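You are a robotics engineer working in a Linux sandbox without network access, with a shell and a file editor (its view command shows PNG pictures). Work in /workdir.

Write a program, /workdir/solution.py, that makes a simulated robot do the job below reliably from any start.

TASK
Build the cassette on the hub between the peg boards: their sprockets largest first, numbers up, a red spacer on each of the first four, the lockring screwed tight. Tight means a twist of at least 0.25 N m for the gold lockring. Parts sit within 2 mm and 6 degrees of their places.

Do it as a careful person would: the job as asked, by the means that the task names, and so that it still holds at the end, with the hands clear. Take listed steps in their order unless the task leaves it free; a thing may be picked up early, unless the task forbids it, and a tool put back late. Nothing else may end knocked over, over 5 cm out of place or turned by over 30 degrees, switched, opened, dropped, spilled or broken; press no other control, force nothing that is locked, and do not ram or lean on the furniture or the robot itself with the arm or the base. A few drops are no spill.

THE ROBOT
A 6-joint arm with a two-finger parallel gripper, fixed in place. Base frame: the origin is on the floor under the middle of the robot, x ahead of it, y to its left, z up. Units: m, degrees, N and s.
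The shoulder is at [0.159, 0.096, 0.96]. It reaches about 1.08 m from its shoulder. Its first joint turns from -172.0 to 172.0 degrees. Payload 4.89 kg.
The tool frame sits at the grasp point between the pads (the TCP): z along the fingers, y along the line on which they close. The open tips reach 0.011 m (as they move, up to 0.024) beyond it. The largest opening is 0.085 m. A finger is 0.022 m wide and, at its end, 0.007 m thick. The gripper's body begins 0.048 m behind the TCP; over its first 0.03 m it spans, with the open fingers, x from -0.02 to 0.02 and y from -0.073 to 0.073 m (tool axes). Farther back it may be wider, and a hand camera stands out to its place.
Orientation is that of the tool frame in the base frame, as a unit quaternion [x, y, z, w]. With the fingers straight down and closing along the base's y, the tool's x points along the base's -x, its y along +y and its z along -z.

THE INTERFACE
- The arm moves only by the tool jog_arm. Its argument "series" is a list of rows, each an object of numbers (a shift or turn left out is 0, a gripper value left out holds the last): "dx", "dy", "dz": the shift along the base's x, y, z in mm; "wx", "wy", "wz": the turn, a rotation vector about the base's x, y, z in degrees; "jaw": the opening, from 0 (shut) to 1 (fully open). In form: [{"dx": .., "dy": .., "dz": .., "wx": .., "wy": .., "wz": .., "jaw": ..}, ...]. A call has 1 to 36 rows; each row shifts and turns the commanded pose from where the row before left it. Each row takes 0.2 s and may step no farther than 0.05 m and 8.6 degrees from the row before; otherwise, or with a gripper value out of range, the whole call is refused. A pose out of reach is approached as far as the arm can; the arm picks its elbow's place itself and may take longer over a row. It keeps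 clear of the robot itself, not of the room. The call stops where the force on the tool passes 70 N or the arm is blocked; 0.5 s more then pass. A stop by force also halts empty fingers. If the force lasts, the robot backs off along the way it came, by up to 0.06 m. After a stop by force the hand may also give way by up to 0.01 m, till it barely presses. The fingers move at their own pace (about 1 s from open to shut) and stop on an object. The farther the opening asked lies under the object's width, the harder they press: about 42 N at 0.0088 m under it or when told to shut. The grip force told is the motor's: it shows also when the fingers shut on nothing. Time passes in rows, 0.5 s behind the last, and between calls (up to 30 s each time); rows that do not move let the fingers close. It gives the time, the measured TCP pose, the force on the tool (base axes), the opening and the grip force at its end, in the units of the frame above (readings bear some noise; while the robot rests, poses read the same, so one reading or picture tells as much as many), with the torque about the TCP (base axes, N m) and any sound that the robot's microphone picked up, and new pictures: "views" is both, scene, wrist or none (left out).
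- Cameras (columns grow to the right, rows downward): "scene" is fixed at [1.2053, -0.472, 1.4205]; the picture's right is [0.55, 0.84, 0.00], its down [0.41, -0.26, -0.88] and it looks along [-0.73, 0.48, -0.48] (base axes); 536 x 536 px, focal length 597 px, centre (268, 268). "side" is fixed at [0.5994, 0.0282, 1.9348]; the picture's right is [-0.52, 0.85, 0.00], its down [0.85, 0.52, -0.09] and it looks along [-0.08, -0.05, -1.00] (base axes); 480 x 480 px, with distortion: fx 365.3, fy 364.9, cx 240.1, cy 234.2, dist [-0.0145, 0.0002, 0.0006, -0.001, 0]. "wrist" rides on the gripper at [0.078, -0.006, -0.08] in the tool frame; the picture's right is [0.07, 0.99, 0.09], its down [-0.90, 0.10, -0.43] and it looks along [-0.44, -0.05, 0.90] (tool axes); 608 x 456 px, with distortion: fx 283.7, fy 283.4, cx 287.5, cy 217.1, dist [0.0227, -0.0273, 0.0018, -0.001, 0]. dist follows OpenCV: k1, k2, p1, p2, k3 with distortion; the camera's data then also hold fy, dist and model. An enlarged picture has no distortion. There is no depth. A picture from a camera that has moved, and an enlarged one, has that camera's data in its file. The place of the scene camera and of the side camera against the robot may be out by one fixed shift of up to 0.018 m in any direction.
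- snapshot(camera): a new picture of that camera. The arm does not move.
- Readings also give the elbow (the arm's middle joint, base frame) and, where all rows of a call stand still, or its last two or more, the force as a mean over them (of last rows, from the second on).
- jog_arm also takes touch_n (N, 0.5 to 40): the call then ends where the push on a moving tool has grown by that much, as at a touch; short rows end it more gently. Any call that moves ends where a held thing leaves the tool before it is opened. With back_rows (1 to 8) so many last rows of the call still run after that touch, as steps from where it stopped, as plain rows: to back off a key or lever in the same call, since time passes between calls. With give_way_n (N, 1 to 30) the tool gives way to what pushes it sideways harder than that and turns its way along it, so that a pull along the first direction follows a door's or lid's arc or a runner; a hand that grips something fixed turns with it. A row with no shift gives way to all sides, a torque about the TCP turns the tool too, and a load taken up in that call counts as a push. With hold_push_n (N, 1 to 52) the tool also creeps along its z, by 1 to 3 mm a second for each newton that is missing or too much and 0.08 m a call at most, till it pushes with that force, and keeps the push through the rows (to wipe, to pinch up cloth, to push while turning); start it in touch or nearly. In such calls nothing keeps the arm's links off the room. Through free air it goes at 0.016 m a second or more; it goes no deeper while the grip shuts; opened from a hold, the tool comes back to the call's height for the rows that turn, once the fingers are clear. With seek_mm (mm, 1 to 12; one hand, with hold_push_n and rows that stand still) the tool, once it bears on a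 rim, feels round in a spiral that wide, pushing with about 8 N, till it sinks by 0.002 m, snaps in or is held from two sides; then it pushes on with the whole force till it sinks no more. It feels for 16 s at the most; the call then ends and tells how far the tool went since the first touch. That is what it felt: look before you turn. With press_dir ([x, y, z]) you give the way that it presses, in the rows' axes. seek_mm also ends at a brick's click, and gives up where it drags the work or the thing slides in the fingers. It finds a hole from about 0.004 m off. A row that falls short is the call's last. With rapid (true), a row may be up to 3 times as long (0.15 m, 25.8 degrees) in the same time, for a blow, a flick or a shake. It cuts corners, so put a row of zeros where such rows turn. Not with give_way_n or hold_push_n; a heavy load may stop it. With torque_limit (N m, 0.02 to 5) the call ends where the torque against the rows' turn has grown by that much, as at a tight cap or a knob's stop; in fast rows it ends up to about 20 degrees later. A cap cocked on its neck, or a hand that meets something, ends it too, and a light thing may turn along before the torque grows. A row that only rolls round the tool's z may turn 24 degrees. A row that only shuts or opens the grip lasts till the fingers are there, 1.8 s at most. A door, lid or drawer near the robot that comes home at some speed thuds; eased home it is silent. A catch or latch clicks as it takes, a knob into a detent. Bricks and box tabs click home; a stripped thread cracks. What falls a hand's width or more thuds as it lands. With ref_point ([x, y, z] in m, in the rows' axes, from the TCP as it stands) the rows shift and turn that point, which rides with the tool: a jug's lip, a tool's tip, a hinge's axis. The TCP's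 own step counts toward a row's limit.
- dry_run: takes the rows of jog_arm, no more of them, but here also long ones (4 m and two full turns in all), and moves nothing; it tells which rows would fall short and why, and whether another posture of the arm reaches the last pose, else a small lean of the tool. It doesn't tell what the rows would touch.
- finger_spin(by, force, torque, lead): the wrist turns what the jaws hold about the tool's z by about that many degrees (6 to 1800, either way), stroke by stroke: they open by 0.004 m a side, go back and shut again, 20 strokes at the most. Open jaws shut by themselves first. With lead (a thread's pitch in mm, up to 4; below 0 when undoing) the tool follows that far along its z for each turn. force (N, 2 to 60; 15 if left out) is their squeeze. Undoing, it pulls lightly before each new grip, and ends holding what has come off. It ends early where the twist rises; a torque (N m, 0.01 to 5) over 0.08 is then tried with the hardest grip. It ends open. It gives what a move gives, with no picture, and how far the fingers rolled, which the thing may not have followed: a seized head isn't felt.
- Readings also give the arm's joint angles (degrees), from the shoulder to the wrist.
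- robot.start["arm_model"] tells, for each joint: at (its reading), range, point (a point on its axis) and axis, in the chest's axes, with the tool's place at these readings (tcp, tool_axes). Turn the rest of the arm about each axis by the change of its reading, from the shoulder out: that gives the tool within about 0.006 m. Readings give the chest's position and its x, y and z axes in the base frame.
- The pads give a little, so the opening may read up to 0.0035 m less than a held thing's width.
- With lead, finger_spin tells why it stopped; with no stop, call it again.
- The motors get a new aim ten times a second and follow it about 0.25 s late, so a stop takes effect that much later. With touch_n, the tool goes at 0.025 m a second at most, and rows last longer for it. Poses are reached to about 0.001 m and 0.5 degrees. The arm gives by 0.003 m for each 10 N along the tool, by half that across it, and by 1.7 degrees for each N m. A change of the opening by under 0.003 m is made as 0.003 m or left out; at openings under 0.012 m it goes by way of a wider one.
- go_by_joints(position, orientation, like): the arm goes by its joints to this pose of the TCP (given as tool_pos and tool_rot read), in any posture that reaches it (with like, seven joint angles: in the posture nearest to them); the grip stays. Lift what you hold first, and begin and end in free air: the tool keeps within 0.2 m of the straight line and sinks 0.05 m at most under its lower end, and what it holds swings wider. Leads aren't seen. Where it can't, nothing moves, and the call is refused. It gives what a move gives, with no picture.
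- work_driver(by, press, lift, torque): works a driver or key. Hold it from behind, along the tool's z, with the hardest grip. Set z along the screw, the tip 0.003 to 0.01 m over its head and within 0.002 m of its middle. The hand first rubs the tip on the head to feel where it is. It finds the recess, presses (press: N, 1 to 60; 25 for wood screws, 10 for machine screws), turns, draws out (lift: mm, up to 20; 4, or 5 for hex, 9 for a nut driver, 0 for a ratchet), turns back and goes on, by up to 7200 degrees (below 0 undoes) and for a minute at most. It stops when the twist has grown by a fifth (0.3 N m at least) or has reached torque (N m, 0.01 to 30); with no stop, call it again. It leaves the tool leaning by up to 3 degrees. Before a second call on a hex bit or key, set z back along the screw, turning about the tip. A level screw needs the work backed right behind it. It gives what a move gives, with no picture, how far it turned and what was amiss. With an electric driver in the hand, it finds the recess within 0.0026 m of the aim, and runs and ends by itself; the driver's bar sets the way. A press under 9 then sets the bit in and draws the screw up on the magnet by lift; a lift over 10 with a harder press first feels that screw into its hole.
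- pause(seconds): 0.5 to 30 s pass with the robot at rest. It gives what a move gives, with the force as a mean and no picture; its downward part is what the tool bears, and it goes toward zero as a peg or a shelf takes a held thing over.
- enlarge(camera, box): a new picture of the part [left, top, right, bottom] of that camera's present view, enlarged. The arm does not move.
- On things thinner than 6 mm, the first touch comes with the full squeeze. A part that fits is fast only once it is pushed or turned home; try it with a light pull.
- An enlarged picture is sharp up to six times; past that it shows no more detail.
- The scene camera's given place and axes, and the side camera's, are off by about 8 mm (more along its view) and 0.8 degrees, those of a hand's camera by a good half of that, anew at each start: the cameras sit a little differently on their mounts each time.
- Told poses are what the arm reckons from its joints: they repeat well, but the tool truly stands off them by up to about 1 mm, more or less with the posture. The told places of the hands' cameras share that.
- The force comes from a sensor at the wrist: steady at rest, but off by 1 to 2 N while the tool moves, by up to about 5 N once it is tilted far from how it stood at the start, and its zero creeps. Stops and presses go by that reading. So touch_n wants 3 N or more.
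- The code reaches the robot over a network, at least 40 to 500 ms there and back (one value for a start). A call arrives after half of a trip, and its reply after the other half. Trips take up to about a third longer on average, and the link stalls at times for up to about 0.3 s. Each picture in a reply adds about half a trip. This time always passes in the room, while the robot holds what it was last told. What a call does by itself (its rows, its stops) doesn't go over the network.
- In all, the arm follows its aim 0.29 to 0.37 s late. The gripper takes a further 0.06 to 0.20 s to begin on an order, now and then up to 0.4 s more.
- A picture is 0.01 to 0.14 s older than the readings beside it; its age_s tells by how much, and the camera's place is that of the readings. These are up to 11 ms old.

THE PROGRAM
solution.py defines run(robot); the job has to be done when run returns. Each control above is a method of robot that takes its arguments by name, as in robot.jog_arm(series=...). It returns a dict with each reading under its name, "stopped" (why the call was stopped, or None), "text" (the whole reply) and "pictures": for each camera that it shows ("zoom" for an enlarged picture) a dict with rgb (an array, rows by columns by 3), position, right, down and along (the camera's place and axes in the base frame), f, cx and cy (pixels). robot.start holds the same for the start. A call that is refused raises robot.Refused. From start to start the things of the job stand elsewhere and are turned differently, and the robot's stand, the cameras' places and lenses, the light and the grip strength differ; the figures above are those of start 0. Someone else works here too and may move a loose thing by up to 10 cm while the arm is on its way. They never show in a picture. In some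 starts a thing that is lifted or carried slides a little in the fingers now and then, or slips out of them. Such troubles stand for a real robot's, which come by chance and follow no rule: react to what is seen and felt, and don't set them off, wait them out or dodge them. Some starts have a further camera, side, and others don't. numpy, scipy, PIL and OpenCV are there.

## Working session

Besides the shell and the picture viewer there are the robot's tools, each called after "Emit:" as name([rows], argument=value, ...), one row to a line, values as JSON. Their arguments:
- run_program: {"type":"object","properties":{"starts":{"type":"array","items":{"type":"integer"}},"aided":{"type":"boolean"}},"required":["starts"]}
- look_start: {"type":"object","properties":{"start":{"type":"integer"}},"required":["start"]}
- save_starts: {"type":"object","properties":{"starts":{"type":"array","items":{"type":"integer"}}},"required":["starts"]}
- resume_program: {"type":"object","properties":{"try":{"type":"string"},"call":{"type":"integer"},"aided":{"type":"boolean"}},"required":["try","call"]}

Start 0 reads:
time_s: 0.0
tool_pos: [0.4568, -0.2177, 1.2539]
tool_rot: [0.0, 1.0, 0.0, 0.0]
contact_force: [0.0, 0.0, 0.0]
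torque: [0.0, 0.0, 0.0]
grip_width: 0.0851
grasp_force: 0.0
joint angles: [-46.0, -5.8, 0.0, 79.1, 73.2, 90.0, -46.0]
elbow: [0.0351, 0.036, 1.383]
chest position: [0.0001, 0.0001, 0.9599]
chest axes: [[1.0, 0.0, 0.0], [0.0, 1.0, 0.0], [0.0, 0.0, 1.0]]
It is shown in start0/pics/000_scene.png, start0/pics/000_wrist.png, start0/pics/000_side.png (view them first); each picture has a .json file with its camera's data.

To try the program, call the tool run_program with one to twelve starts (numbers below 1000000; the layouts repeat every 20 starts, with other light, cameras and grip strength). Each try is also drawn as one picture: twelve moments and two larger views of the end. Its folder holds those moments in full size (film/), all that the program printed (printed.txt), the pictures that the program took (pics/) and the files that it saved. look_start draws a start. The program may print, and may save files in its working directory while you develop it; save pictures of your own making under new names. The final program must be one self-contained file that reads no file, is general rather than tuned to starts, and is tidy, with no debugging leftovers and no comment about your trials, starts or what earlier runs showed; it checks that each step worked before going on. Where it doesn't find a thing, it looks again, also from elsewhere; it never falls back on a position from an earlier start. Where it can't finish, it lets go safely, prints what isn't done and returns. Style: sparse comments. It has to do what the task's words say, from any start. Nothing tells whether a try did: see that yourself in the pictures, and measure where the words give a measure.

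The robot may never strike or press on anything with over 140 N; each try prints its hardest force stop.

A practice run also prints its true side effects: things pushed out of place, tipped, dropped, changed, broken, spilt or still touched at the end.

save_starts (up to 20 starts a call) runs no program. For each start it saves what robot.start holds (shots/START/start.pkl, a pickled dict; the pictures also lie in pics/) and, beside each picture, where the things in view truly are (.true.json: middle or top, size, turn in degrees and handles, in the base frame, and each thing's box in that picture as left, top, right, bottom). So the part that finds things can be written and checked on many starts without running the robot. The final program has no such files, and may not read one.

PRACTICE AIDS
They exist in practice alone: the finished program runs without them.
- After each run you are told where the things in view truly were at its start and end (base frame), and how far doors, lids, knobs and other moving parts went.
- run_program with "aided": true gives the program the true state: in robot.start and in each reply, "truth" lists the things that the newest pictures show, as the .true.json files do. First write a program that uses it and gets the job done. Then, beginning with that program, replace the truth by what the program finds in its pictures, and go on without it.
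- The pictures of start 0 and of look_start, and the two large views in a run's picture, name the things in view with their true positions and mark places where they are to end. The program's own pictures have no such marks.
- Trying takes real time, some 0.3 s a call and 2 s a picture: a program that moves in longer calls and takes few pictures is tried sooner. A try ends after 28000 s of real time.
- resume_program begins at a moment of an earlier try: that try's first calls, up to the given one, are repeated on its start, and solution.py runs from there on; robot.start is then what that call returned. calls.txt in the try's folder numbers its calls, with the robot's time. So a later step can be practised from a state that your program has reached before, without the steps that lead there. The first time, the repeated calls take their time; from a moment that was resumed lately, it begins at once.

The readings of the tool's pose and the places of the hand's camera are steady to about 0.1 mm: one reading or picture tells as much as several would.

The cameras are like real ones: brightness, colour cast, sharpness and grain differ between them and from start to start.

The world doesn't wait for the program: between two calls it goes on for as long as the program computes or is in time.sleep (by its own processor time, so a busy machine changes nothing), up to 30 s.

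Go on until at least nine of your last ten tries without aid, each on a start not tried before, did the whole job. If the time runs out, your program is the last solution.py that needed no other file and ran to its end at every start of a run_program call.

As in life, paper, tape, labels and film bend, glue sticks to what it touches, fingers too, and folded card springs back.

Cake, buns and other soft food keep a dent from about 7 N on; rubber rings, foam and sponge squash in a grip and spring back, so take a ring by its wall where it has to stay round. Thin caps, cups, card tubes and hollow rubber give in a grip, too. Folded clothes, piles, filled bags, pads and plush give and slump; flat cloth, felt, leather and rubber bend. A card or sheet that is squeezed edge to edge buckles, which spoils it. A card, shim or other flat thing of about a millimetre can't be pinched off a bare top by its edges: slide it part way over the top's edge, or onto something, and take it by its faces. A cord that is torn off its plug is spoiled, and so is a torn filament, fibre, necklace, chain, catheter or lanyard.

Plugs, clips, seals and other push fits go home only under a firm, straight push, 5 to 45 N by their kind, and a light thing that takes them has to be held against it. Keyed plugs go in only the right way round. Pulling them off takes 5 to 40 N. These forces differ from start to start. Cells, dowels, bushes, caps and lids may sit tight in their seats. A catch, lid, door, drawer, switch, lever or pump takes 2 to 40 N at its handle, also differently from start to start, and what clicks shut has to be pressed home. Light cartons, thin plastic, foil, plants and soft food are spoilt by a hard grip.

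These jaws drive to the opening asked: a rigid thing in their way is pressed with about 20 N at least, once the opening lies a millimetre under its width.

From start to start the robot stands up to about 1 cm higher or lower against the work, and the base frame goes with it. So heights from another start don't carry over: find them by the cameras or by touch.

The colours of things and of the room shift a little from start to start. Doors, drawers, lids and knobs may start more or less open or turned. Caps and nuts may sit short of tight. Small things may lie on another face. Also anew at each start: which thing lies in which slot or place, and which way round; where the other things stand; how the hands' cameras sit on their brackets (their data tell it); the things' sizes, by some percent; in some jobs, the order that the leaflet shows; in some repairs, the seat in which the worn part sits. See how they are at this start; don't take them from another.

```bash
cd /workdir && ls -laR . | head -50 && for f in start0/pics/*.json; do echo $f; cat $f; echo; done; nproc; free -g; python3 -c "import cv2, scipy, numpy; print(cv2.__version__, scipy.__version__, numpy.__version__)"; pip list 2>/dev/null
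```

```text
.:
total 16
drwxr-xr-x  4 agent agent 4096 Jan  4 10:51 .
drwxr-xr-x 22 root  root  4096 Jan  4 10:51 ..
drwxr-xr-x  2 agent agent 4096 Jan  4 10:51 pics
drwxr-xr-x  3 agent agent 4096 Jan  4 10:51 start0

./pics:
total 8
drwxr-xr-x 2 agent agent 4096 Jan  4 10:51 .
drwxr-xr-x 4 agent agent 4096 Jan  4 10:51 ..

./start0:
total 12
drwxr-xr-x 3 agent agent 4096 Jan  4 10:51 .
drwxr-xr-x 4 agent agent 4096 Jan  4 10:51 ..
drwxr-xr-x 2 agent agent 4096 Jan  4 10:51 pics

./start0/pics:
total 1224
drwxr-xr-x 2 agent agent   4096 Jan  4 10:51 .
drwxr-xr-x 3 agent agent   4096 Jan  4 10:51 ..
-rw-r--r-- 1 agent agent    194 Jan  1  1970 000_scene.json
-rw-r--r-- 1 agent agent 504348 Jan  1  1970 000_scene.png
-rw-r--r-- 1 agent agent    275 Jan  1  1970 000_side.json
-rw-r--r-- 1 agent agent 392857 Jan  1  1970 000_side.png
-rw-r--r-- 1 agent agent    276 Jan  1  1970 000_wrist.json
-rw-r--r-- 1 agent agent 329981 Jan  1  1970 000_wrist.png
start0/pics/000_scene.json
{"position": [1.2053, -0.472, 1.4205], "right": [0.545, 0.8385, 0.0], "down": [0.4056, -0.2636, -0.8752], "along": [-0.7338, 0.477, -0.4838], "f": 597.1, "cx": 268.0, "cy": 268.0, "age_s": 0.04}
start0/pics/000_side.json
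{"position": [0.5994, 0.0282, 1.9348], "right": [-0.5218, 0.8531, 0.0], "down": [0.8498, 0.5197, -0.0882], "along": [-0.0753, -0.046, -0.9961], "f": 365.3, "cx": 240.1, "cy": 234.2, "fy": 364.9, "dist": [-0.0145, 0.0002, 0.0006, -0.001, 0], "model": "radial", "age_s": 0.044}
start0/pics/000_wrist.json
{"position": [0.38, -0.2238, 1.335], "right": [-0.0658, 0.9939, -0.0884], "down": [0.8955, 0.0978, 0.4341], "along": [0.4401, -0.0506, -0.8965], "f": 283.7, "cx": 287.5, "cy": 217.1, "fy": 283.4, "dist": [0.0227, -0.0273, 0.0018, -0.001, 0], "model": "radial", "age_s": 0.025}
2
               total        used        free      shared  buff/cache   available
Mem:               3           0           3           0           0           3
Swap:              0           0           0
4.12.0 1.16.1 2.3.5
```

View /workdir/start0/pics/000_scene.png

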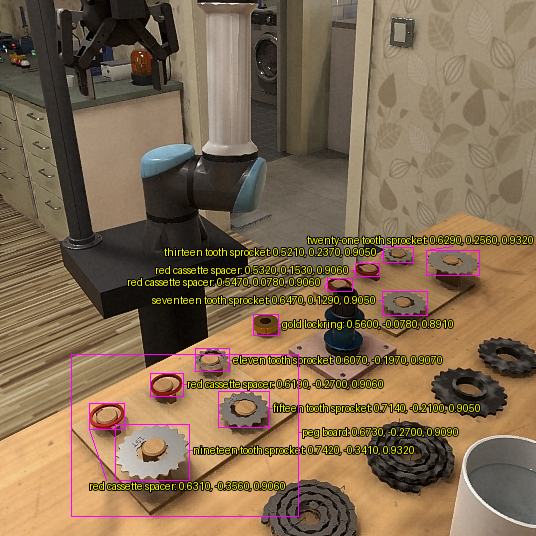

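View /workdir/start0/pics/000_wrist.png

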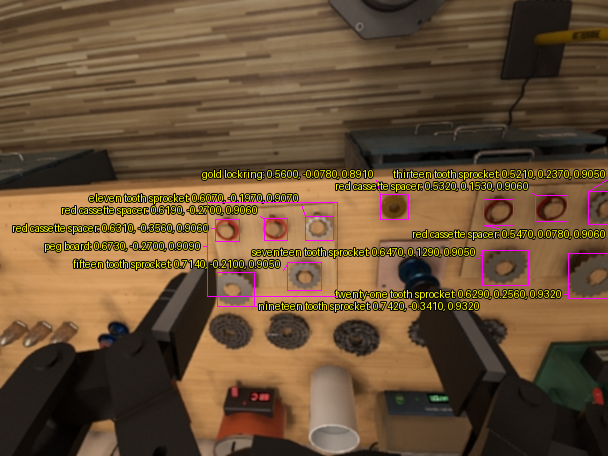

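View /workdir/start0/pics/000_side.png

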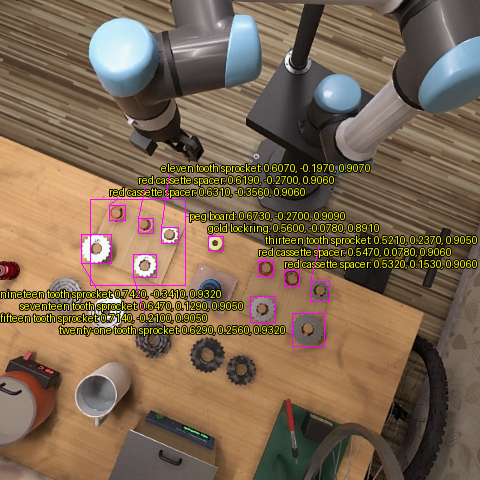

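Emit:
save_starts(starts=[0,1,2,3,4,5,6,7,8,9,10,11,12,13,14,15,16,17,18,19])

```text
shots/0: start.pkl, pics/000_scene.true.json, pics/000_wrist.true.json, pics/000_side.true.json
shots/1: start.pkl, pics/000_scene.true.json, pics/000_wrist.true.json, pics/000_side.true.json
shots/2: start.pkl, pics/000_scene.true.json, pics/000_wrist.true.json, pics/000_side.true.json
shots/3: start.pkl, pics/000_scene.true.json, pics/000_wrist.true.json, pics/000_side.true.json
shots/4: start.pkl, pics/000_scene.true.json, pics/000_wrist.true.json, pics/000_side.true.json
shots/5: start.pkl, pics/000_scene.true.json, pics/000_wrist.true.json, pics/000_side.true.json
shots/6: start.pkl, pics/000_scene.true.json, pics/000_wrist.true.json, pics/000_side.true.json
shots/7: start.pkl, pics/000_scene.true.json, pics/000_wrist.true.json, pics/000_side.true.json
shots/8: start.pkl, pics/000_scene.true.json, pics/000_wrist.true.json, pics/000_side.true.json
shots/9: start.pkl, pics/000_scene.true.json, pics/000_wrist.true.json, pics/000_side.true.json
shots/10: start.pkl, pics/000_scene.true.json, pics/000_wrist.true.json, pics/000_side.true.json
shots/11: start.pkl, pics/000_scene.true.json, pics/000_wrist.true.json, pics/000_side.true.json
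shots/12: start.pkl, pics/000_scene.true.json, pics/000_wrist.true.json, pics/000_side.true.json
shots/13: start.pkl, pics/000_scene.true.json, pics/000_wrist.true.json, pics/000_side.true.json
shots/14: start.pkl, pics/000_scene.true.json, pics/000_wrist.true.json, pics/000_side.true.json
shots/15: start.pkl, pics/000_scene.true.json, pics/000_wrist.true.json, pics/000_side.true.json
shots/16: start.pkl, pics/000_scene.true.json, pics/000_wrist.true.json, pics/000_side.true.json
shots/17: start.pkl, pics/000_scene.true.json, pics/000_wrist.true.json, pics/000_side.true.json
shots/18: start.pkl, pics/000_scene.true.json, pics/000_wrist.true.json, pics/000_side.true.json
shots/19: start.pkl, pics/000_scene.true.json, pics/000_wrist.true.json, pics/000_side.true.json
```

```bash
cd /workdir && ls shots/0 shots/0/pics; cat shots/0/pics/000_scene.true.json; echo; python3 -c "
import pickle
d=pickle.load(open('shots/0/start.pkl','rb'))
for k,v in d.items():
    if k=='pictures':
        for c,p in v.items(): print(c,{a:(b if a!='rgb' else b.shape) for a,b in p.items()})
    else: print(k,v)
"
```

```text
shots/0:
pics
start.pkl

shots/0/pics:
000_scene.json
000_scene.png
000_scene.true.json
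000_side.json
000_side.png
000_side.true.json
000_wrist.json
000_wrist.png
000_wrist.true.json
{"time_s": 0.0, "things": [{"name": "twenty-one tooth sprocket", "centre": [0.629, 0.256, 0.932], "size": [0.085, 0.085, 0.002], "yaw": -96.0, "tilt": 0, "foot_top_z": [0.931, 0.933], "box": [426, 250, 479, 275]}, {"name": "red cassette spacer", "centre": [0.532, 0.153, 0.906], "size": [0.042, 0.042, 0.003], "yaw": 89.0, "tilt": 0, "foot_top_z": [0.904, 0.908], "box": [355, 263, 379, 276]}, {"name": "nineteen tooth sprocket", "centre": [0.742, -0.341, 0.932], "size": [0.077, 0.077, 0.002], "yaw": -68.0, "tilt": 0, "foot_top_z": [0.931, 0.933], "box": [115, 424, 189, 480]}, {"name": "red cassette spacer", "centre": [0.547, 0.078, 0.906], "size": [0.042, 0.042, 0.003], "yaw": 75.0, "tilt": 0, "foot_top_z": [0.904, 0.907], "box": [327, 278, 352, 291]}, {"name": "seventeen tooth sprocket", "centre": [0.647, 0.129, 0.905], "size": [0.07, 0.07, 0.002], "yaw": 91.0, "tilt": 0, "foot_top_z": [0.904, 0.906], "box": [382, 291, 427, 315]}, {"name": "red cassette spacer", "centre": [0.631, -0.356, 0.906], "size": [0.042, 0.042, 0.003], "yaw": -80.0, "tilt": 0, "foot_top_z": [0.904, 0.907], "box": [89, 403, 124, 429]}, {"name": "fifteen tooth sprocket", "centre": [0.714, -0.21, 0.905], "size": [0.062, 0.062, 0.002], "yaw": -76.0, "tilt": 0, "foot_top_z": [0.904, 0.906], "box": [218, 391, 269, 427]}, {"name": "red cassette spacer", "centre": [0.619, -0.27, 0.906], "size": [0.042, 0.042, 0.003], "yaw": -81.0, "tilt": 0, "foot_top_z": [0.904, 0.907], "box": [150, 373, 183, 396]}, {"name": "thirteen tooth sprocket", "centre": [0.521, 0.237, 0.905], "size": [0.054, 0.054, 0.002], "yaw": -87.0, "tilt": 0, "foot_top_z": [0.904, 0.906], "box": [383, 247, 413, 262]}, {"name": "eleven tooth sprocket",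 "centre": [0.607, -0.197, 0.907], "size": [0.046, 0.046, 0.005], "yaw": 112.0, "tilt": 0, "foot_top_z": [0.904, 0.909], "box": [195, 348, 229, 371]}, {"name": "gold lockring", "centre": [0.56, -0.078, 0.891], "size": [0.039, 0.039, 0.018], "yaw": -121.0, "tilt": 0, "foot_top_z": [0.883, 0.9], "box": [253, 314, 278, 335]}, {"name": "peg board", "centre": [0.673, -0.27, 0.909], "size": [0.224, 0.175, 0.053], "yaw": -80.0, "tilt": 0, "foot_top_z": [0.883, 0.936], "box": [71, 354, 298, 516]}]}
stopped None
text time_s: 0.0
tool_pos: [0.4568, -0.2177, 1.2539]
tool_rot: [0.0, 1.0, 0.0, 0.0]
contact_force: [0.0, 0.0, 0.0]
torque: [0.0, 0.0, 0.0]
grip_width: 0.0851
grasp_force: 0.0
joint angles: [-46.0, -5.8, 0.0, 79.1, 73.2, 90.0, -46.0]
elbow: [0.0351, 0.036, 1.383]
chest position: [0.0001, 0.0001, 0.9599]
chest axes: [[1.0, 0.0, 0.0], [0.0, 1.0, 0.0], [0.0, 0.0, 1.0]]
time_s 0.0
tool_pos [0.4568, -0.2177, 1.2539]
tool_rot [0.0, 1.0, 0.0, 0.0]
contact_force [0.0, 0.0, 0.0]
torque [0.0, 0.0, 0.0]
grip_width 0.0851
grasp_force 0.0
joint angles [-46.0, -5.8, 0.0, 79.1, 73.2, 90.0, -46.0]
elbow [0.0351, 0.036, 1.383]
chest position [0.0001, 0.0001, 0.9599]
chest axes [[1.0, 0.0, 0.0], [0.0, 1.0, 0.0], [0.0, 0.0, 1.0]]
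scene {'position': array([ 1.2053, -0.472 ,  1.4205]), 'right': array([0.545 , 0.8385, 0.    ]), 'down': array([ 0.4056, -0.2636, -0.8752]), 'along': array([-0.7338,  0.477 , -0.4838]), 'f': 597.1, 'cx': 268.0, 'cy': 268.0, 'age_s': 0.04, 'rgb': (536, 536, 3)}
wrist {'position': array([ 0.38  , -0.2238,  1.335 ]), 'right': array([-0.0658,  0.9939, -0.0884]), 'down': array([0.8955, 0.0978, 0.4341]), 'along': array([ 0.4401, -0.0506, -0.8965]), 'f': 283.7, 'cx': 287.5, 'cy': 217.1, 'fy': 283.4, 'dist': array([ 0.0227, -0.0273,  0.0018, -0.001 ,  0.    ]), 'model': 'radial', 'age_s': 0.025, 'rgb': (456, 608, 3)}
side {'position': array([0.5994, 0.0282, 1.9348]), 'right': array([-0.5218,  0.8531,  0.    ]), 'down': array([ 0.8498,  0.5197, -0.0882]), 'along': array([-0.0753, -0.046 , -0.9961]), 'f': 365.3, 'cx': 240.1, 'cy': 234.2, 'fy': 364.9, 'dist': array([-0.0145,  0.0002,  0.0006, -0.001 ,  0.    ]), 'model': 'radial', 'age_s': 0.044, 'rgb': (480, 480, 3)}
arm_model {'at': [-45.99, -5.84, 0.0, 79.06, 73.22, 89.99, -46.03], 'range': [[-170.0, 170.0], [-95.0, 112.0], [0.0, 0.0], [2.0, 164.0], [-66.0, 273.0], [-170.0, 170.0], [-175.0, 175.0]], 'point': [[0.06, 0.0, 0.0], [0.1593, 0.0959, 0.0], [0.1593, 0.0959, 0.0], [0.035, 0.036, 0.4228], [0.2957, -0.2339, 0.536], [0.3871, -0.1457, 0.536], [0.4566, -0.2176, 0.436]], 'axis': [[0.0, 0.0, 1.0], [0.7192, 0.6948, 0.0], [0.0, 0.0, 0.0], [0.7192, 0.6948, 0.0], [-0.7192, -0.6948, 0.0], [-0.6948, 0.7192, -0.0001], [0.0001, 0.0, -1.0]], 'slides': [False, False, False, False, False, False, False], 'tcp': [0.4566, -0.2176, 0.294], 'tool_axes': [[-1.0, -0.0008, -0.0001], [-0.0008, 1.0, 0.0], [0.0001, 0.0, -1.0]]}
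```

```bash
cd /workdir && mkdir -p view && python3 -c "
import pickle, numpy as np, cv2
for cam in ['scene','wrist']:
  for j in range(0,20,10):
    ims=[]
    for i in range(j,j+10):
        d=pickle.load(open(f'shots/{i}/start.pkl','rb'))
        im=d['pictures'][cam]['rgb'][:,:,::-1].copy()
        if cam=='scene': print(i, list(d['pictures']), d['tool_pos'], d['tool_rot'], d['pictures']['scene']['position'], im.shape, d['pictures']['wrist']['position'],d['pictures']['wrist']['f'],d['pictures']['wrist']['along'])
        cv2.putText(im,str(i),(5,25),0,1,(0,255,255),2)
        ims.append(im)
    ims+= [ims[0]*0]*2
    cv2.imwrite(f'view/{cam}{j}.png',np.vstack([np.hstack(ims[k:k+4]) for k in range(0,12,4)]))
"
```

```text
0 ['scene', 'wrist', 'side'] [0.4568, -0.2177, 1.2539] [0.0, 1.0, 0.0, 0.0] [ 1.2053 -0.472   1.4205] (536, 536, 3) [ 0.38   -0.2238  1.335 ] 283.7 [ 0.4401 -0.0506 -0.8965]
1 ['scene', 'wrist', 'side'] [0.3467, -0.3133, 1.2538] [-0.001, 1.0, 0.0, 0.0] [-0.0157 -0.9148  1.3017] (536, 536, 3) [ 0.2656 -0.311   1.3332] 235.1 [ 0.3695 -0.0665 -0.9268]
2 ['scene', 'wrist', 'side'] [0.4361, 0.2985, 1.2129] [0.0, 1.0, 0.0, 0.0] [ 0.118  -0.7885  1.2891] (536, 536, 3) [0.3539 0.3002 1.2961] 217.2 [ 0.5055 -0.0034 -0.8629]
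3 ['scene', 'wrist', 'side'] [0.5578, 0.1001, 1.197] [0.0, 1.0, 0.001, 0.001] [-0.1574 -0.7872  1.2619] (536, 536, 3) [0.4776 0.0967 1.276 ] 273.0 [ 0.4761 -0.0233 -0.8791]
4 ['scene', 'wrist', 'side'] [0.4198, 0.1748, 1.2321] [0.0, 1.0, 0.0, 0.0] [-0.2787 -0.5636  1.382 ] (536, 536, 3) [0.3356 0.1697 1.3147] 235.6 [ 0.4434  0.0125 -0.8962]
5 ['scene', 'wrist', 'side'] [0.3323, 0.2007, 1.2528] [0.0, 1.0, 0.0, 0.0] [ 0.2164 -0.8905  1.3508] (536, 536, 3) [0.2554 0.2067 1.3335] 289.0 [ 0.3868  0.0431 -0.9211]
6 ['scene', 'wrist', 'side'] [0.4097, -0.2804, 1.1771] [0.0, 1.0, 0.0, 0.001] [-0.0401 -0.5602  1.381 ] (536, 536, 3) [ 0.3269 -0.2828  1.256 ] 277.8 [ 0.4135 -0.0669 -0.9081]
7 ['scene', 'wrist', 'side'] [0.4142, 0.2317, 1.2561] [0.0, 1.0, 0.0, 0.001] [ 0.1364 -0.8183  1.2022] (536, 536, 3) [0.34   0.2258 1.3344] 245.6 [ 0.494   0.0221 -0.8692]
8 ['scene', 'wrist', 'side'] [0.4592, -0.1216, 1.2696] [0.0, 1.0, 0.0, 0.0] [0.0095 0.6117 1.2136] (536, 536, 3) [ 0.3774 -0.1179  1.3522] 221.6 [ 0.4437  0.0608 -0.8941]
9 ['scene', 'wrist', 'side'] [0.5106, 0.0257, 1.2088] [-0.001, 1.0, 0.0, 0.0] [ 0.1114 -1.05    1.304 ] (536, 536, 3) [0.4309 0.0233 1.2913] 250.1 [ 0.5013  0.0514 -0.8638]
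10 ['scene', 'wrist', 'side'] [0.4235, -0.3667, 1.1886] [0.001, 1.0, 0.001, 0.0] [ 0.744  -0.9774  1.3268] (536, 536, 3) [ 0.3434 -0.3709  1.2708] 237.0 [ 0.4542 -0.005  -0.8909]
11 ['scene', 'wrist', 'side'] [0.5499, 0.1078, 1.1582] [0.0, 1.0, 0.0, 0.0] [ 0.1821 -1.0377  1.2751] (536, 536, 3) [0.473  0.1132 1.2395] 215.6 [ 0.3786  0.0184 -0.9254]
12 ['scene', 'wrist', 'side'] [0.4615, 0.1091, 1.2624] [0.0, 1.0, 0.0, 0.001] [ 0.5485 -0.931   1.4245] (536, 536, 3) [0.3824 0.1055 1.3407] 226.4 [ 0.5068 -0.0158 -0.8619]
13 ['scene', 'wrist', 'side'] [0.523, 0.0763, 1.1835] [0.0, 1.0, 0.0, 0.0] [ 0.7805 -0.849   1.3953] (536, 536, 3) [0.4464 0.076  1.2589] 270.0 [ 0.3617  0.0363 -0.9316]
14 ['scene', 'wrist', 'side'] [0.4256, 0.1008, 1.1743] [0.0, 1.0, 0.0, 0.0] [ 0.1372 -0.9321  1.3   ] (536, 536, 3) [0.3421 0.1066 1.2566] 265.0 [ 0.4639  0.021  -0.8856]
15 ['scene', 'wrist', 'side'] [0.3892, -0.2708, 1.2529] [0.0, 1.0, 0.0, 0.0] [-0.1695 -1.2567  1.398 ] (536, 536, 3) [ 0.3037 -0.2657  1.336 ] 275.3 [ 0.3744  0.0091 -0.9272]
16 ['scene', 'wrist', 'side'] [0.4901, -0.2725, 1.1751] [0.0, 1.0, 0.0, 0.0] [-0.0167 -0.6586  1.4175] (536, 536, 3) [ 0.4095 -0.2755  1.2524] 231.8 [ 0.4717  0.0213 -0.8815]
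17 ['scene', 'wrist', 'side'] [0.3816, 0.2818, 1.2513] [0.0, 1.0, 0.001, 0.0] [-0.085   0.5513  1.2683] (536, 536, 3) [0.3029 0.2859 1.3319] 254.2 [ 0.4959 -0.0049 -0.8684]
18 ['scene', 'wrist', 'side'] [0.3908, -0.4017, 1.1864] [0.0, 1.0, 0.0, 0.0] [ 1.1031 -0.6333  1.3809] (536, 536, 3) [ 0.3086 -0.3999  1.2636] 237.7 [ 0.3898  0.0382 -0.9201]
19 ['scene', 'wrist', 'side'] [0.3056, -0.3639, 1.2572] [0.0, 1.0, -0.001, 0.001] [-0.0565 -0.8834  1.4207] (536, 536, 3) [ 0.2248 -0.3654  1.3412] 277.2 [ 0.4104 -0.0371 -0.9112]
```

View /workdir/view/scene0.png

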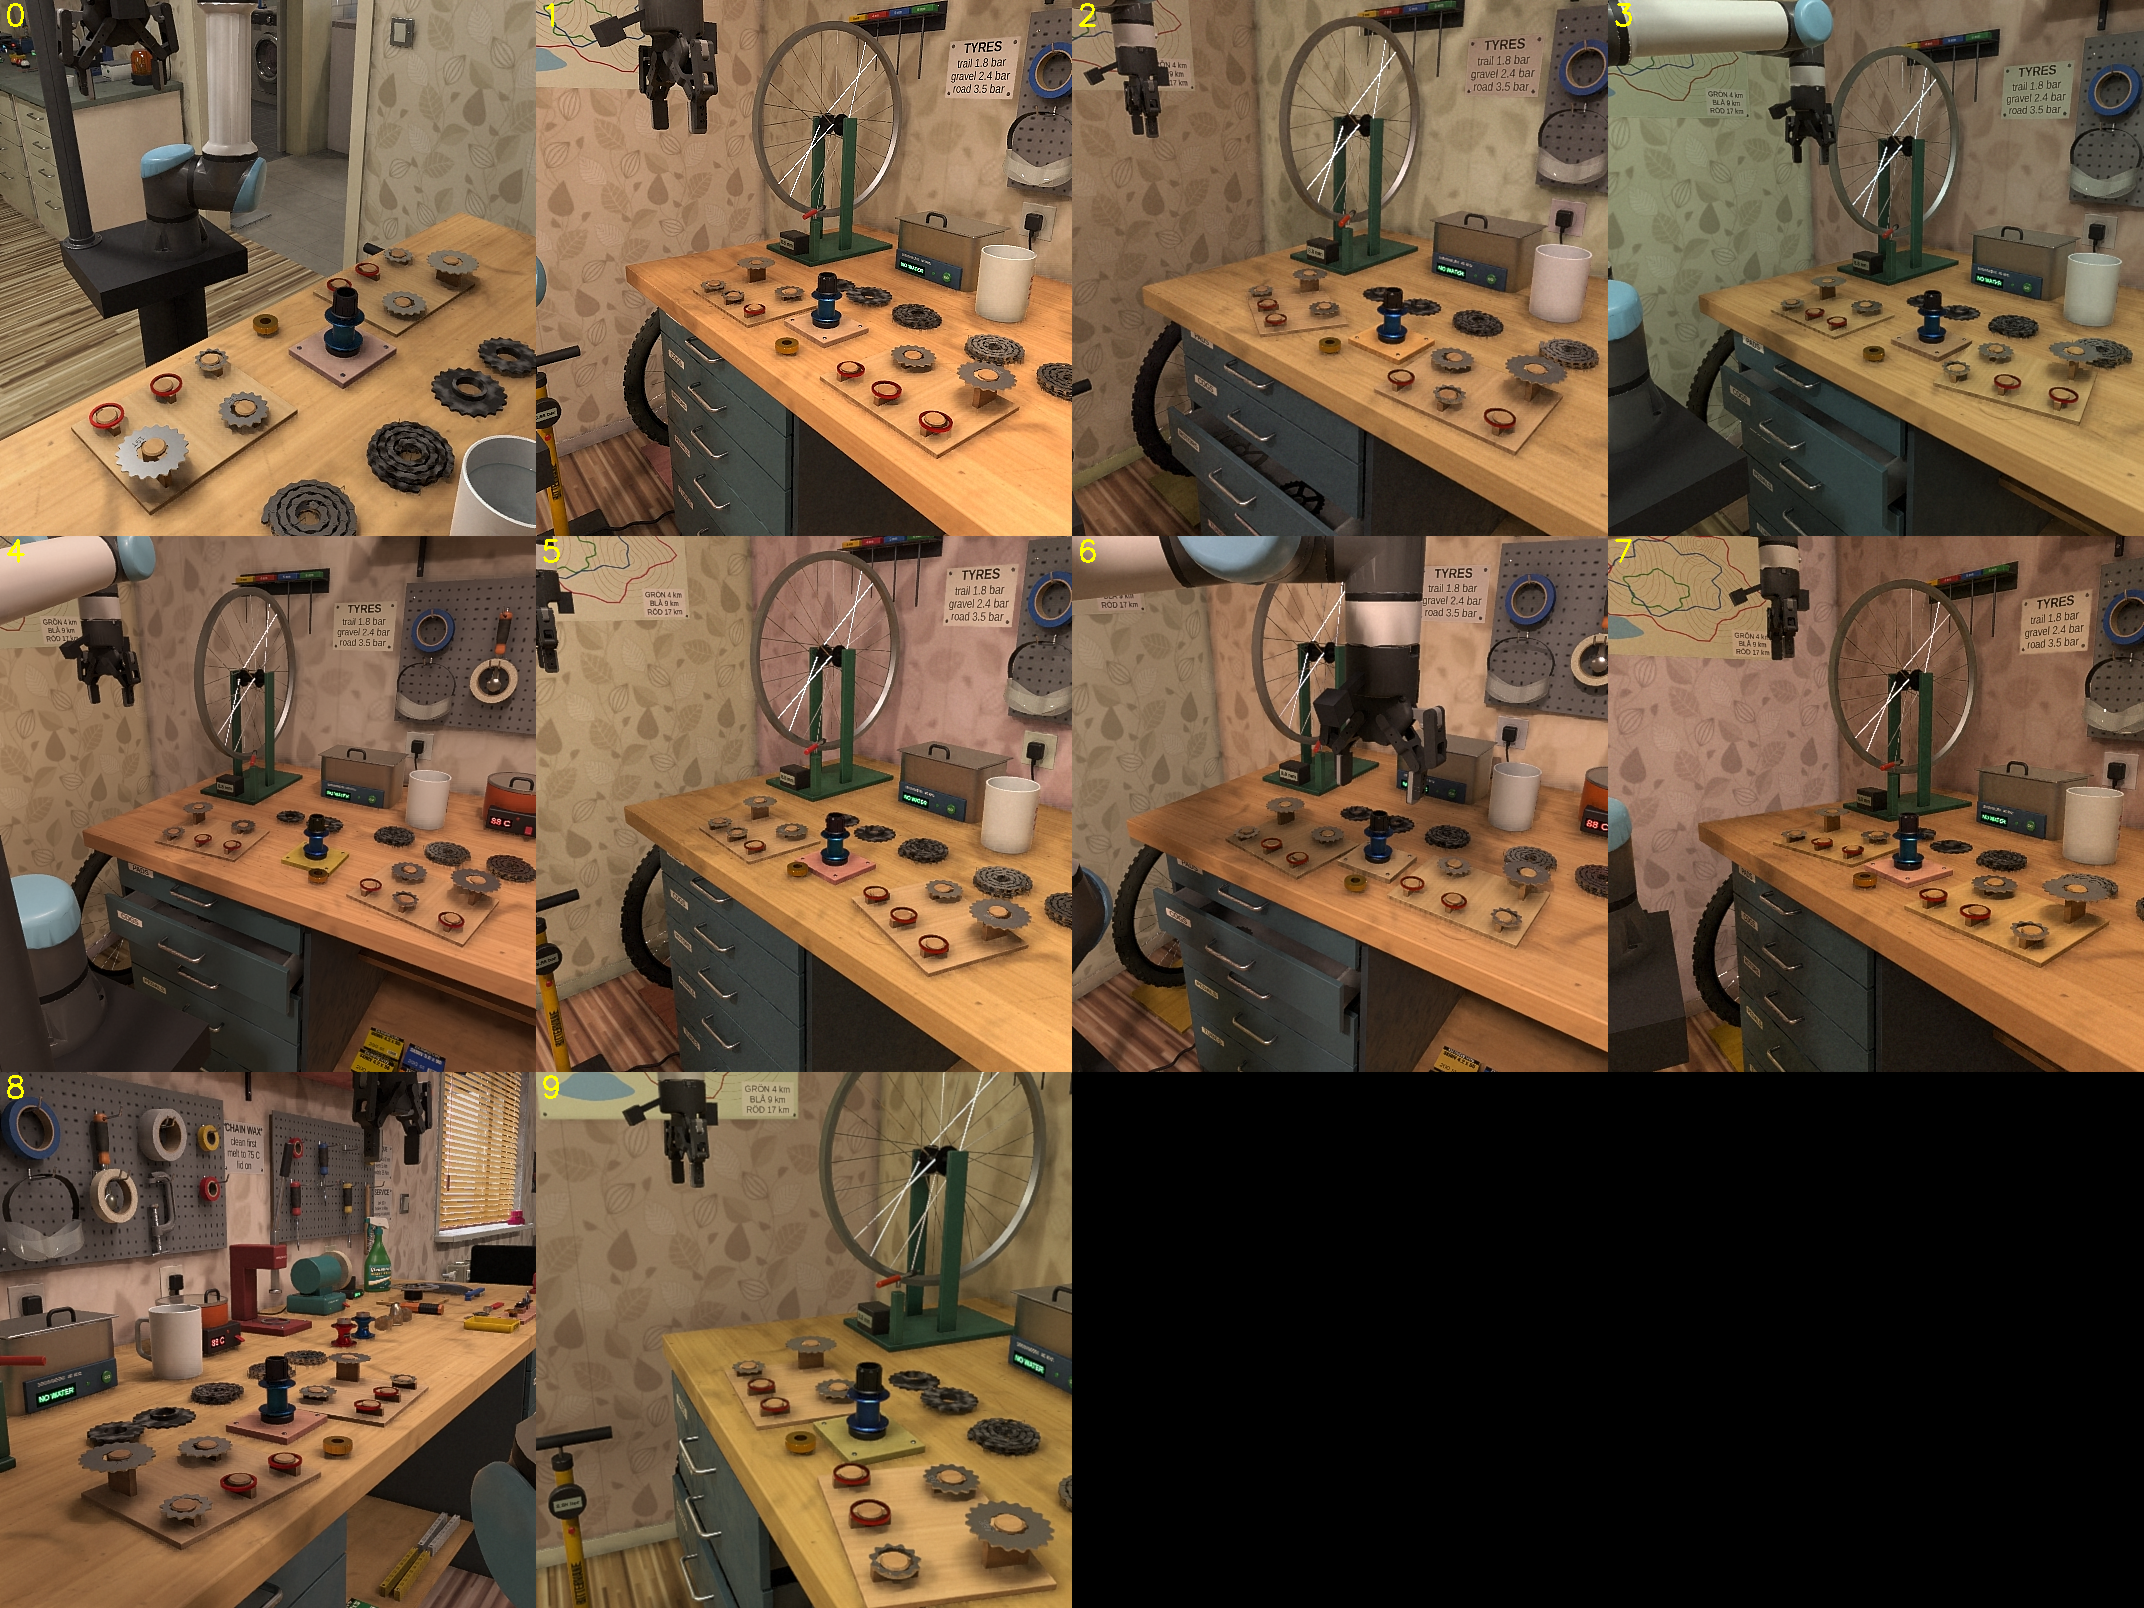

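View /workdir/view/wrist0.png

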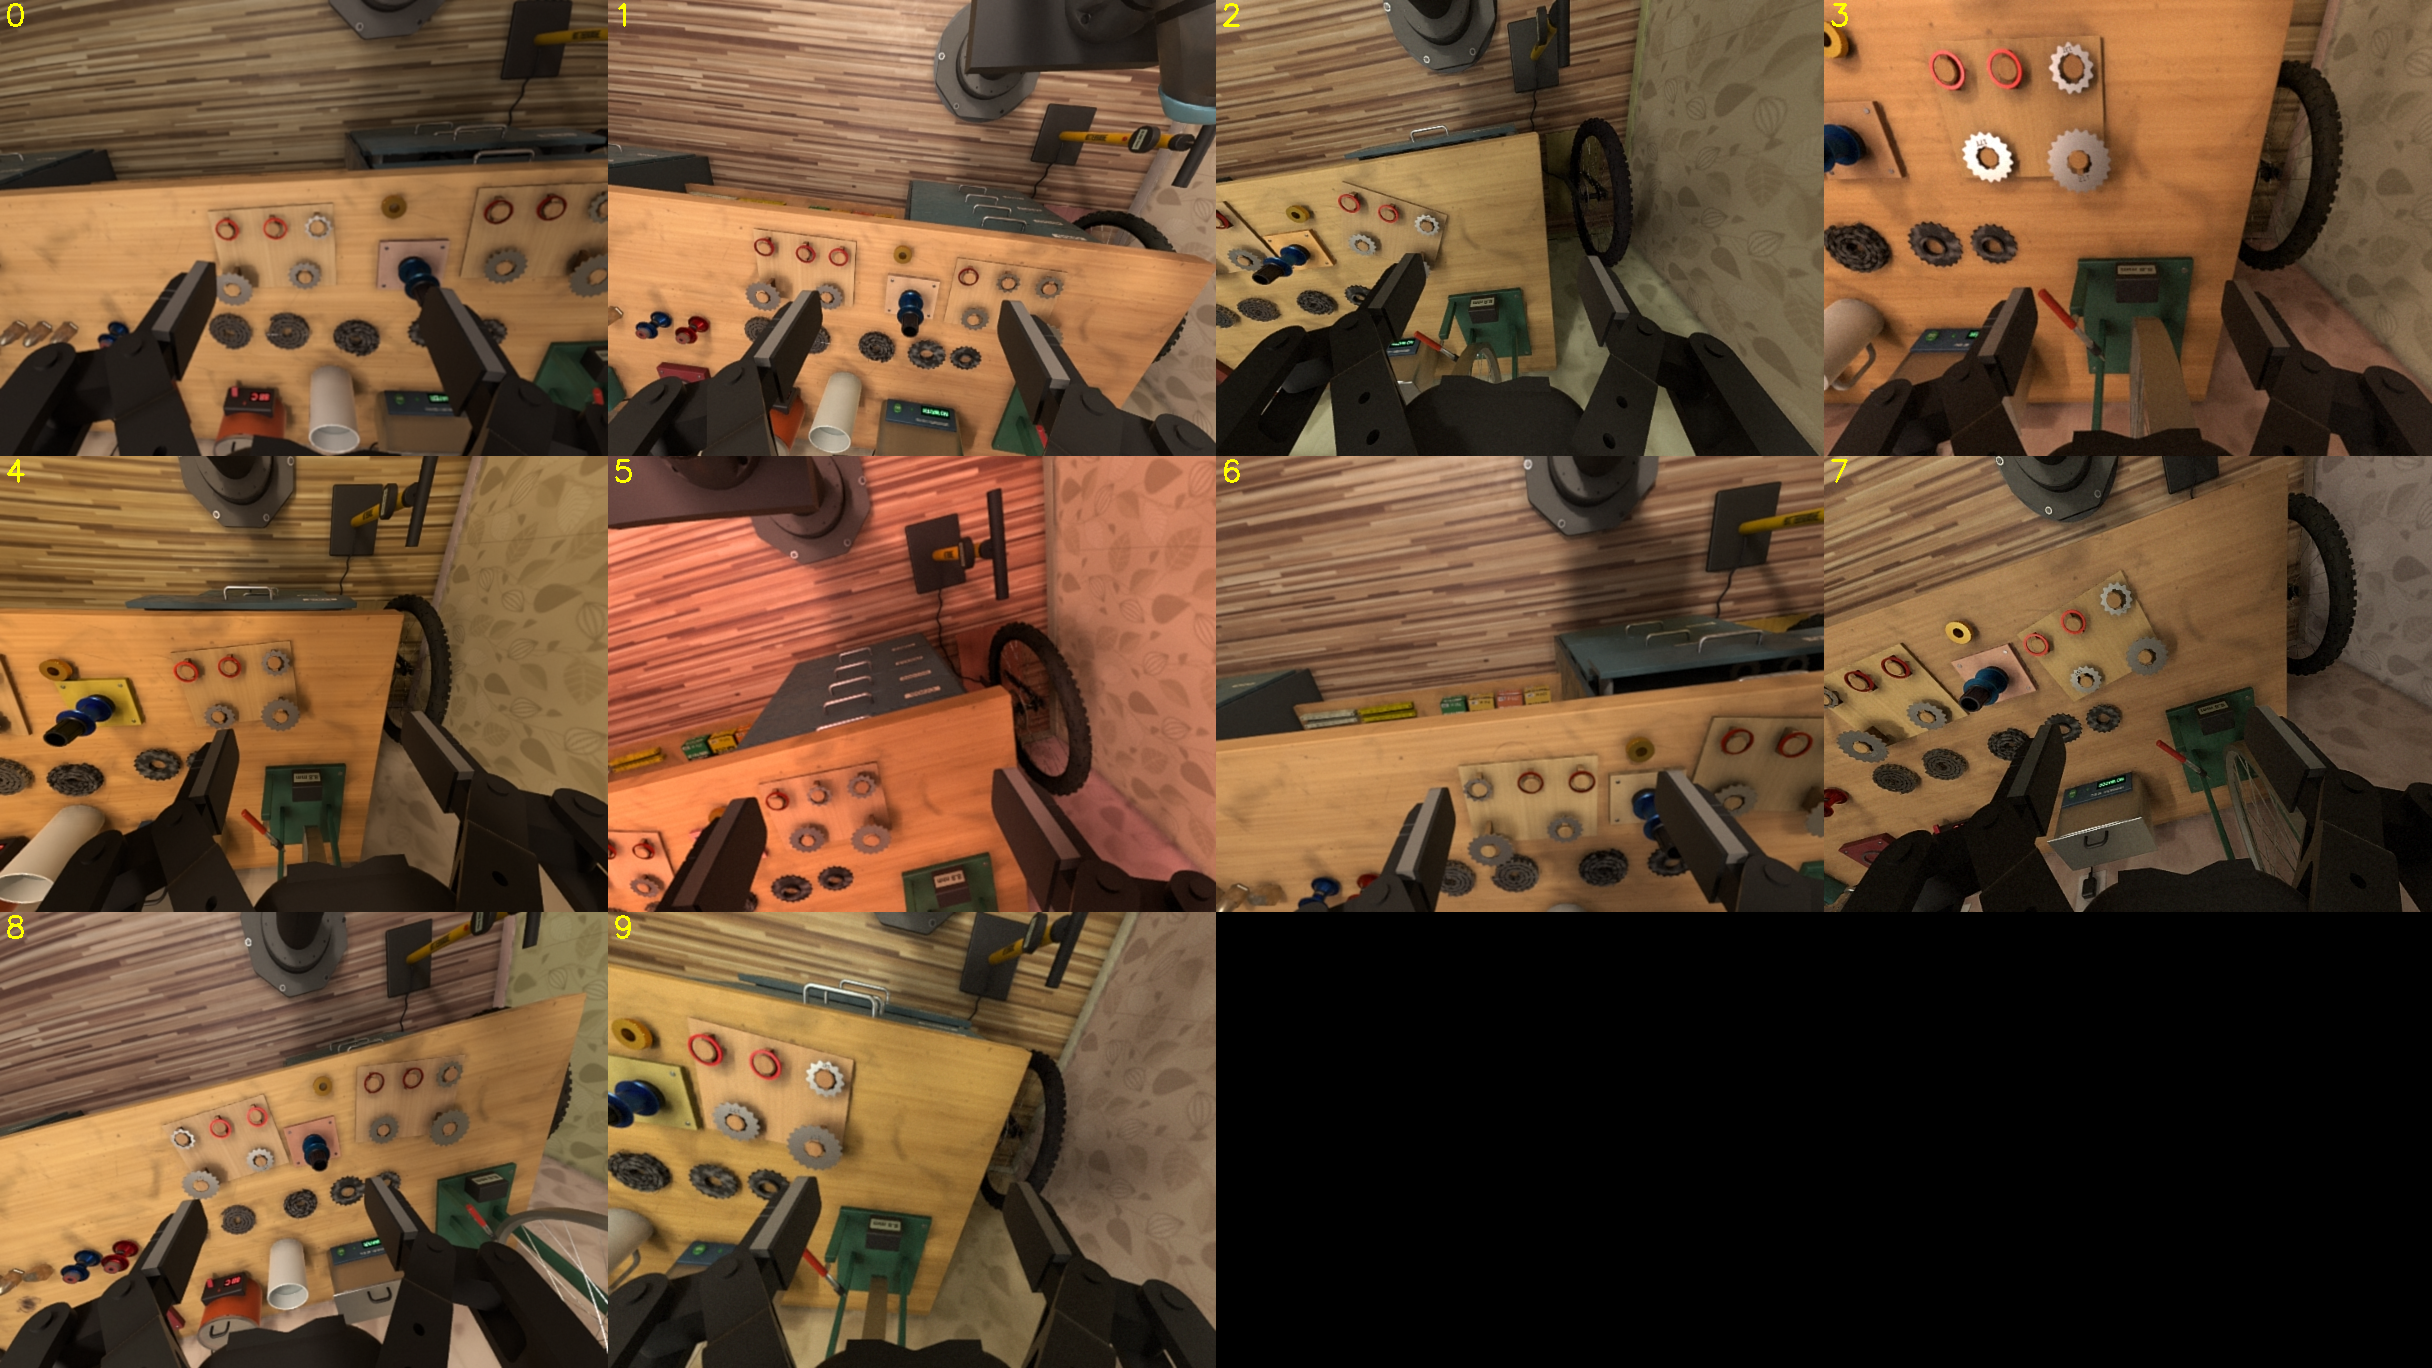

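```bash
cd /workdir && cat > tr.py <<'E'
import json,glob,sys
def truth(i):
    out={}
    for f in glob.glob(f'shots/{i}/pics/*.true.json'):
        for t in json.load(open(f))['things']:
            out[(t['name'],tuple(t['centre']))]=t
    return list(out.values())
if __name__=='__main__':
  for i in map(int,sys.argv[1:]):
    print('==',i)
    for t in sorted(truth(i),key=lambda t:t['name']):
        print(t['name'][:22].ljust(22),t['centre'],t['size'],t['yaw'],t['tilt'],t['foot_top_z'],{k:v for k,v in t.items() if k not in('name','centre','size','yaw','tilt','foot_top_z','box')} or '')
E
python3 tr.py 0 1 2 3; python3 -c "
from tr import *
import collections
c=collections.Counter()
for i in range(20):
    T=truth(i)
    for t in T: c[t['name'],t['tilt']]+=1
    print(i,[(t['name'][:8],t['centre'],t['size'][0],t['foot_top_z'][0]) for t in T if 'lock' in t['name'] or 'twenty' in t['name']])
print(c)"
```

```text
== 0
eleven tooth sprocket  [0.607, -0.197, 0.907] [0.046, 0.046, 0.005] 112.0 0 [0.904, 0.909] 
fifteen tooth sprocket [0.714, -0.21, 0.905] [0.062, 0.062, 0.002] -76.0 0 [0.904, 0.906] 
gold lockring          [0.56, -0.078, 0.891] [0.039, 0.039, 0.018] -121.0 0 [0.883, 0.9] 
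nineteen tooth sprocke [0.742, -0.341, 0.932] [0.077, 0.077, 0.002] -68.0 0 [0.931, 0.933] 
peg board              [0.673, -0.27, 0.909] [0.224, 0.175, 0.053] -80.0 0 [0.883, 0.936] 
red cassette spacer    [0.532, 0.153, 0.906] [0.042, 0.042, 0.003] 89.0 0 [0.904, 0.908] 
red cassette spacer    [0.547, 0.078, 0.906] [0.042, 0.042, 0.003] 75.0 0 [0.904, 0.907] 
red cassette spacer    [0.631, -0.356, 0.906] [0.042, 0.042, 0.003] -80.0 0 [0.904, 0.907] 
red cassette spacer    [0.619, -0.27, 0.906] [0.042, 0.042, 0.003] -81.0 0 [0.904, 0.907] 
seventeen tooth sprock [0.647, 0.129, 0.905] [0.07, 0.07, 0.002] 91.0 0 [0.904, 0.906] 
thirteen tooth sprocke [0.521, 0.237, 0.905] [0.054, 0.054, 0.002] -87.0 0 [0.904, 0.906] 
twenty-one tooth sproc [0.629, 0.256, 0.932] [0.085, 0.085, 0.002] -96.0 0 [0.931, 0.933] 
== 1
eleven tooth sprocket  [0.566, -0.114, 0.903] [0.046, 0.046, 0.005] -94.0 0 [0.9, 0.905] 
fifteen tooth sprocket [0.669, -0.17, 0.901] [0.062, 0.062, 0.002] 93.0 0 [0.9, 0.902] 
gold lockring          [0.516, -0.335, 0.887] [0.039, 0.039, 0.018] 176.0 0 [0.878, 0.896] 
nineteen tooth sprocke [0.612, -0.64, 0.928] [0.078, 0.078, 0.002] 80.0 0 [0.927, 0.929] 
red cassette spacer    [0.504, -0.632, 0.902] [0.042, 0.042, 0.003] 76.0 0 [0.9, 0.903] 
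red cassette spacer    [0.557, -0.195, 0.902] [0.042, 0.042, 0.003] -86.0 0 [0.9, 0.903] 
red cassette spacer    [0.522, -0.472, 0.902] [0.042, 0.042, 0.003] -110.0 0 [0.9, 0.903] 
red cassette spacer    [0.517, -0.544, 0.902] [0.042, 0.042, 0.003] -99.0 0 [0.9, 0.903] 
seventeen tooth sprock [0.63, -0.509, 0.901] [0.07, 0.07, 0.002] 103.0 0 [0.9, 0.902] 
thirteen tooth sprocke [0.574, -0.032, 0.901] [0.054, 0.054, 0.002] -94.0 0 [0.9, 0.902] 
twenty-one tooth sproc [0.686, -0.038, 0.928] [0.086, 0.086, 0.002] 77.0 0 [0.927, 0.929] 
== 2
eleven tooth sprocket  [0.606, -0.38, 0.894] [0.044, 0.044, 0.005] 115.0 0 [0.891, 0.896] 
fifteen tooth sprocket [0.644, -0.025, 0.892] [0.059, 0.059, 0.002] 116.0 0 [0.891, 0.893] 
gold lockring          [0.573, -0.144, 0.879] [0.037, 0.037, 0.017] 152.0 0 [0.871, 0.887] 
nineteen tooth sprocke [0.688, 0.092, 0.918] [0.074, 0.074, 0.002] -97.0 0 [0.917, 0.919] 
red cassette spacer    [0.563, 0.055, 0.893] [0.04, 0.04, 0.003] -80.0 0 [0.891, 0.894] 
red cassette spacer    [0.541, -0.018, 0.893] [0.04, 0.04, 0.003] 99.0 0 [0.891, 0.894] 
red cassette spacer    [0.586, -0.305, 0.893] [0.04, 0.04, 0.003] -91.0 0 [0.891, 0.894] 
red cassette spacer    [0.619, -0.453, 0.893] [0.04, 0.04, 0.003] -96.0 0 [0.891, 0.894] 
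seventeen tooth sprock [0.692, -0.308, 0.892] [0.067, 0.067, 0.002] -92.0 0 [0.891, 0.893] 
thirteen tooth sprocke [0.59, 0.13, 0.892] [0.052, 0.052, 0.002] -101.0 0 [0.891, 0.893] 
twenty-one tooth sproc [0.723, -0.432, 0.918] [0.082, 0.082, 0.002] 78.0 0 [0.917, 0.919] 
== 3
0 [('twenty-o', [0.629, 0.256, 0.932], 0.085, 0.931), ('gold loc', [0.56, -0.078, 0.891], 0.039, 0.883)]
1 [('twenty-o', [0.686, -0.038, 0.928], 0.086, 0.927), ('gold loc', [0.516, -0.335, 0.887], 0.039, 0.878)]
2 [('twenty-o', [0.723, -0.432, 0.918], 0.082, 0.917), ('gold loc', [0.573, -0.144, 0.879], 0.037, 0.871)]Traceback (most recent call last):
  File "/workdir/tr.py", line 12, in <module>
    print(t['name'][:22].ljust(22),t['centre'],t['size'],t['yaw'],t['tilt'],t['foot_top_z'],{k:v for k,v in t.items() if k not in('name','centre','size','yaw','tilt','foot_top_z','box')} or '')
                                               ~^^^^^^^^
KeyError: 'size'
Traceback (most recent call last):
  File "<string>", line 7, in <module>
    for t in T: c[t['name'],t['tilt']]+=1
                            ~^^^^^^^^
KeyError: 'tilt'
```

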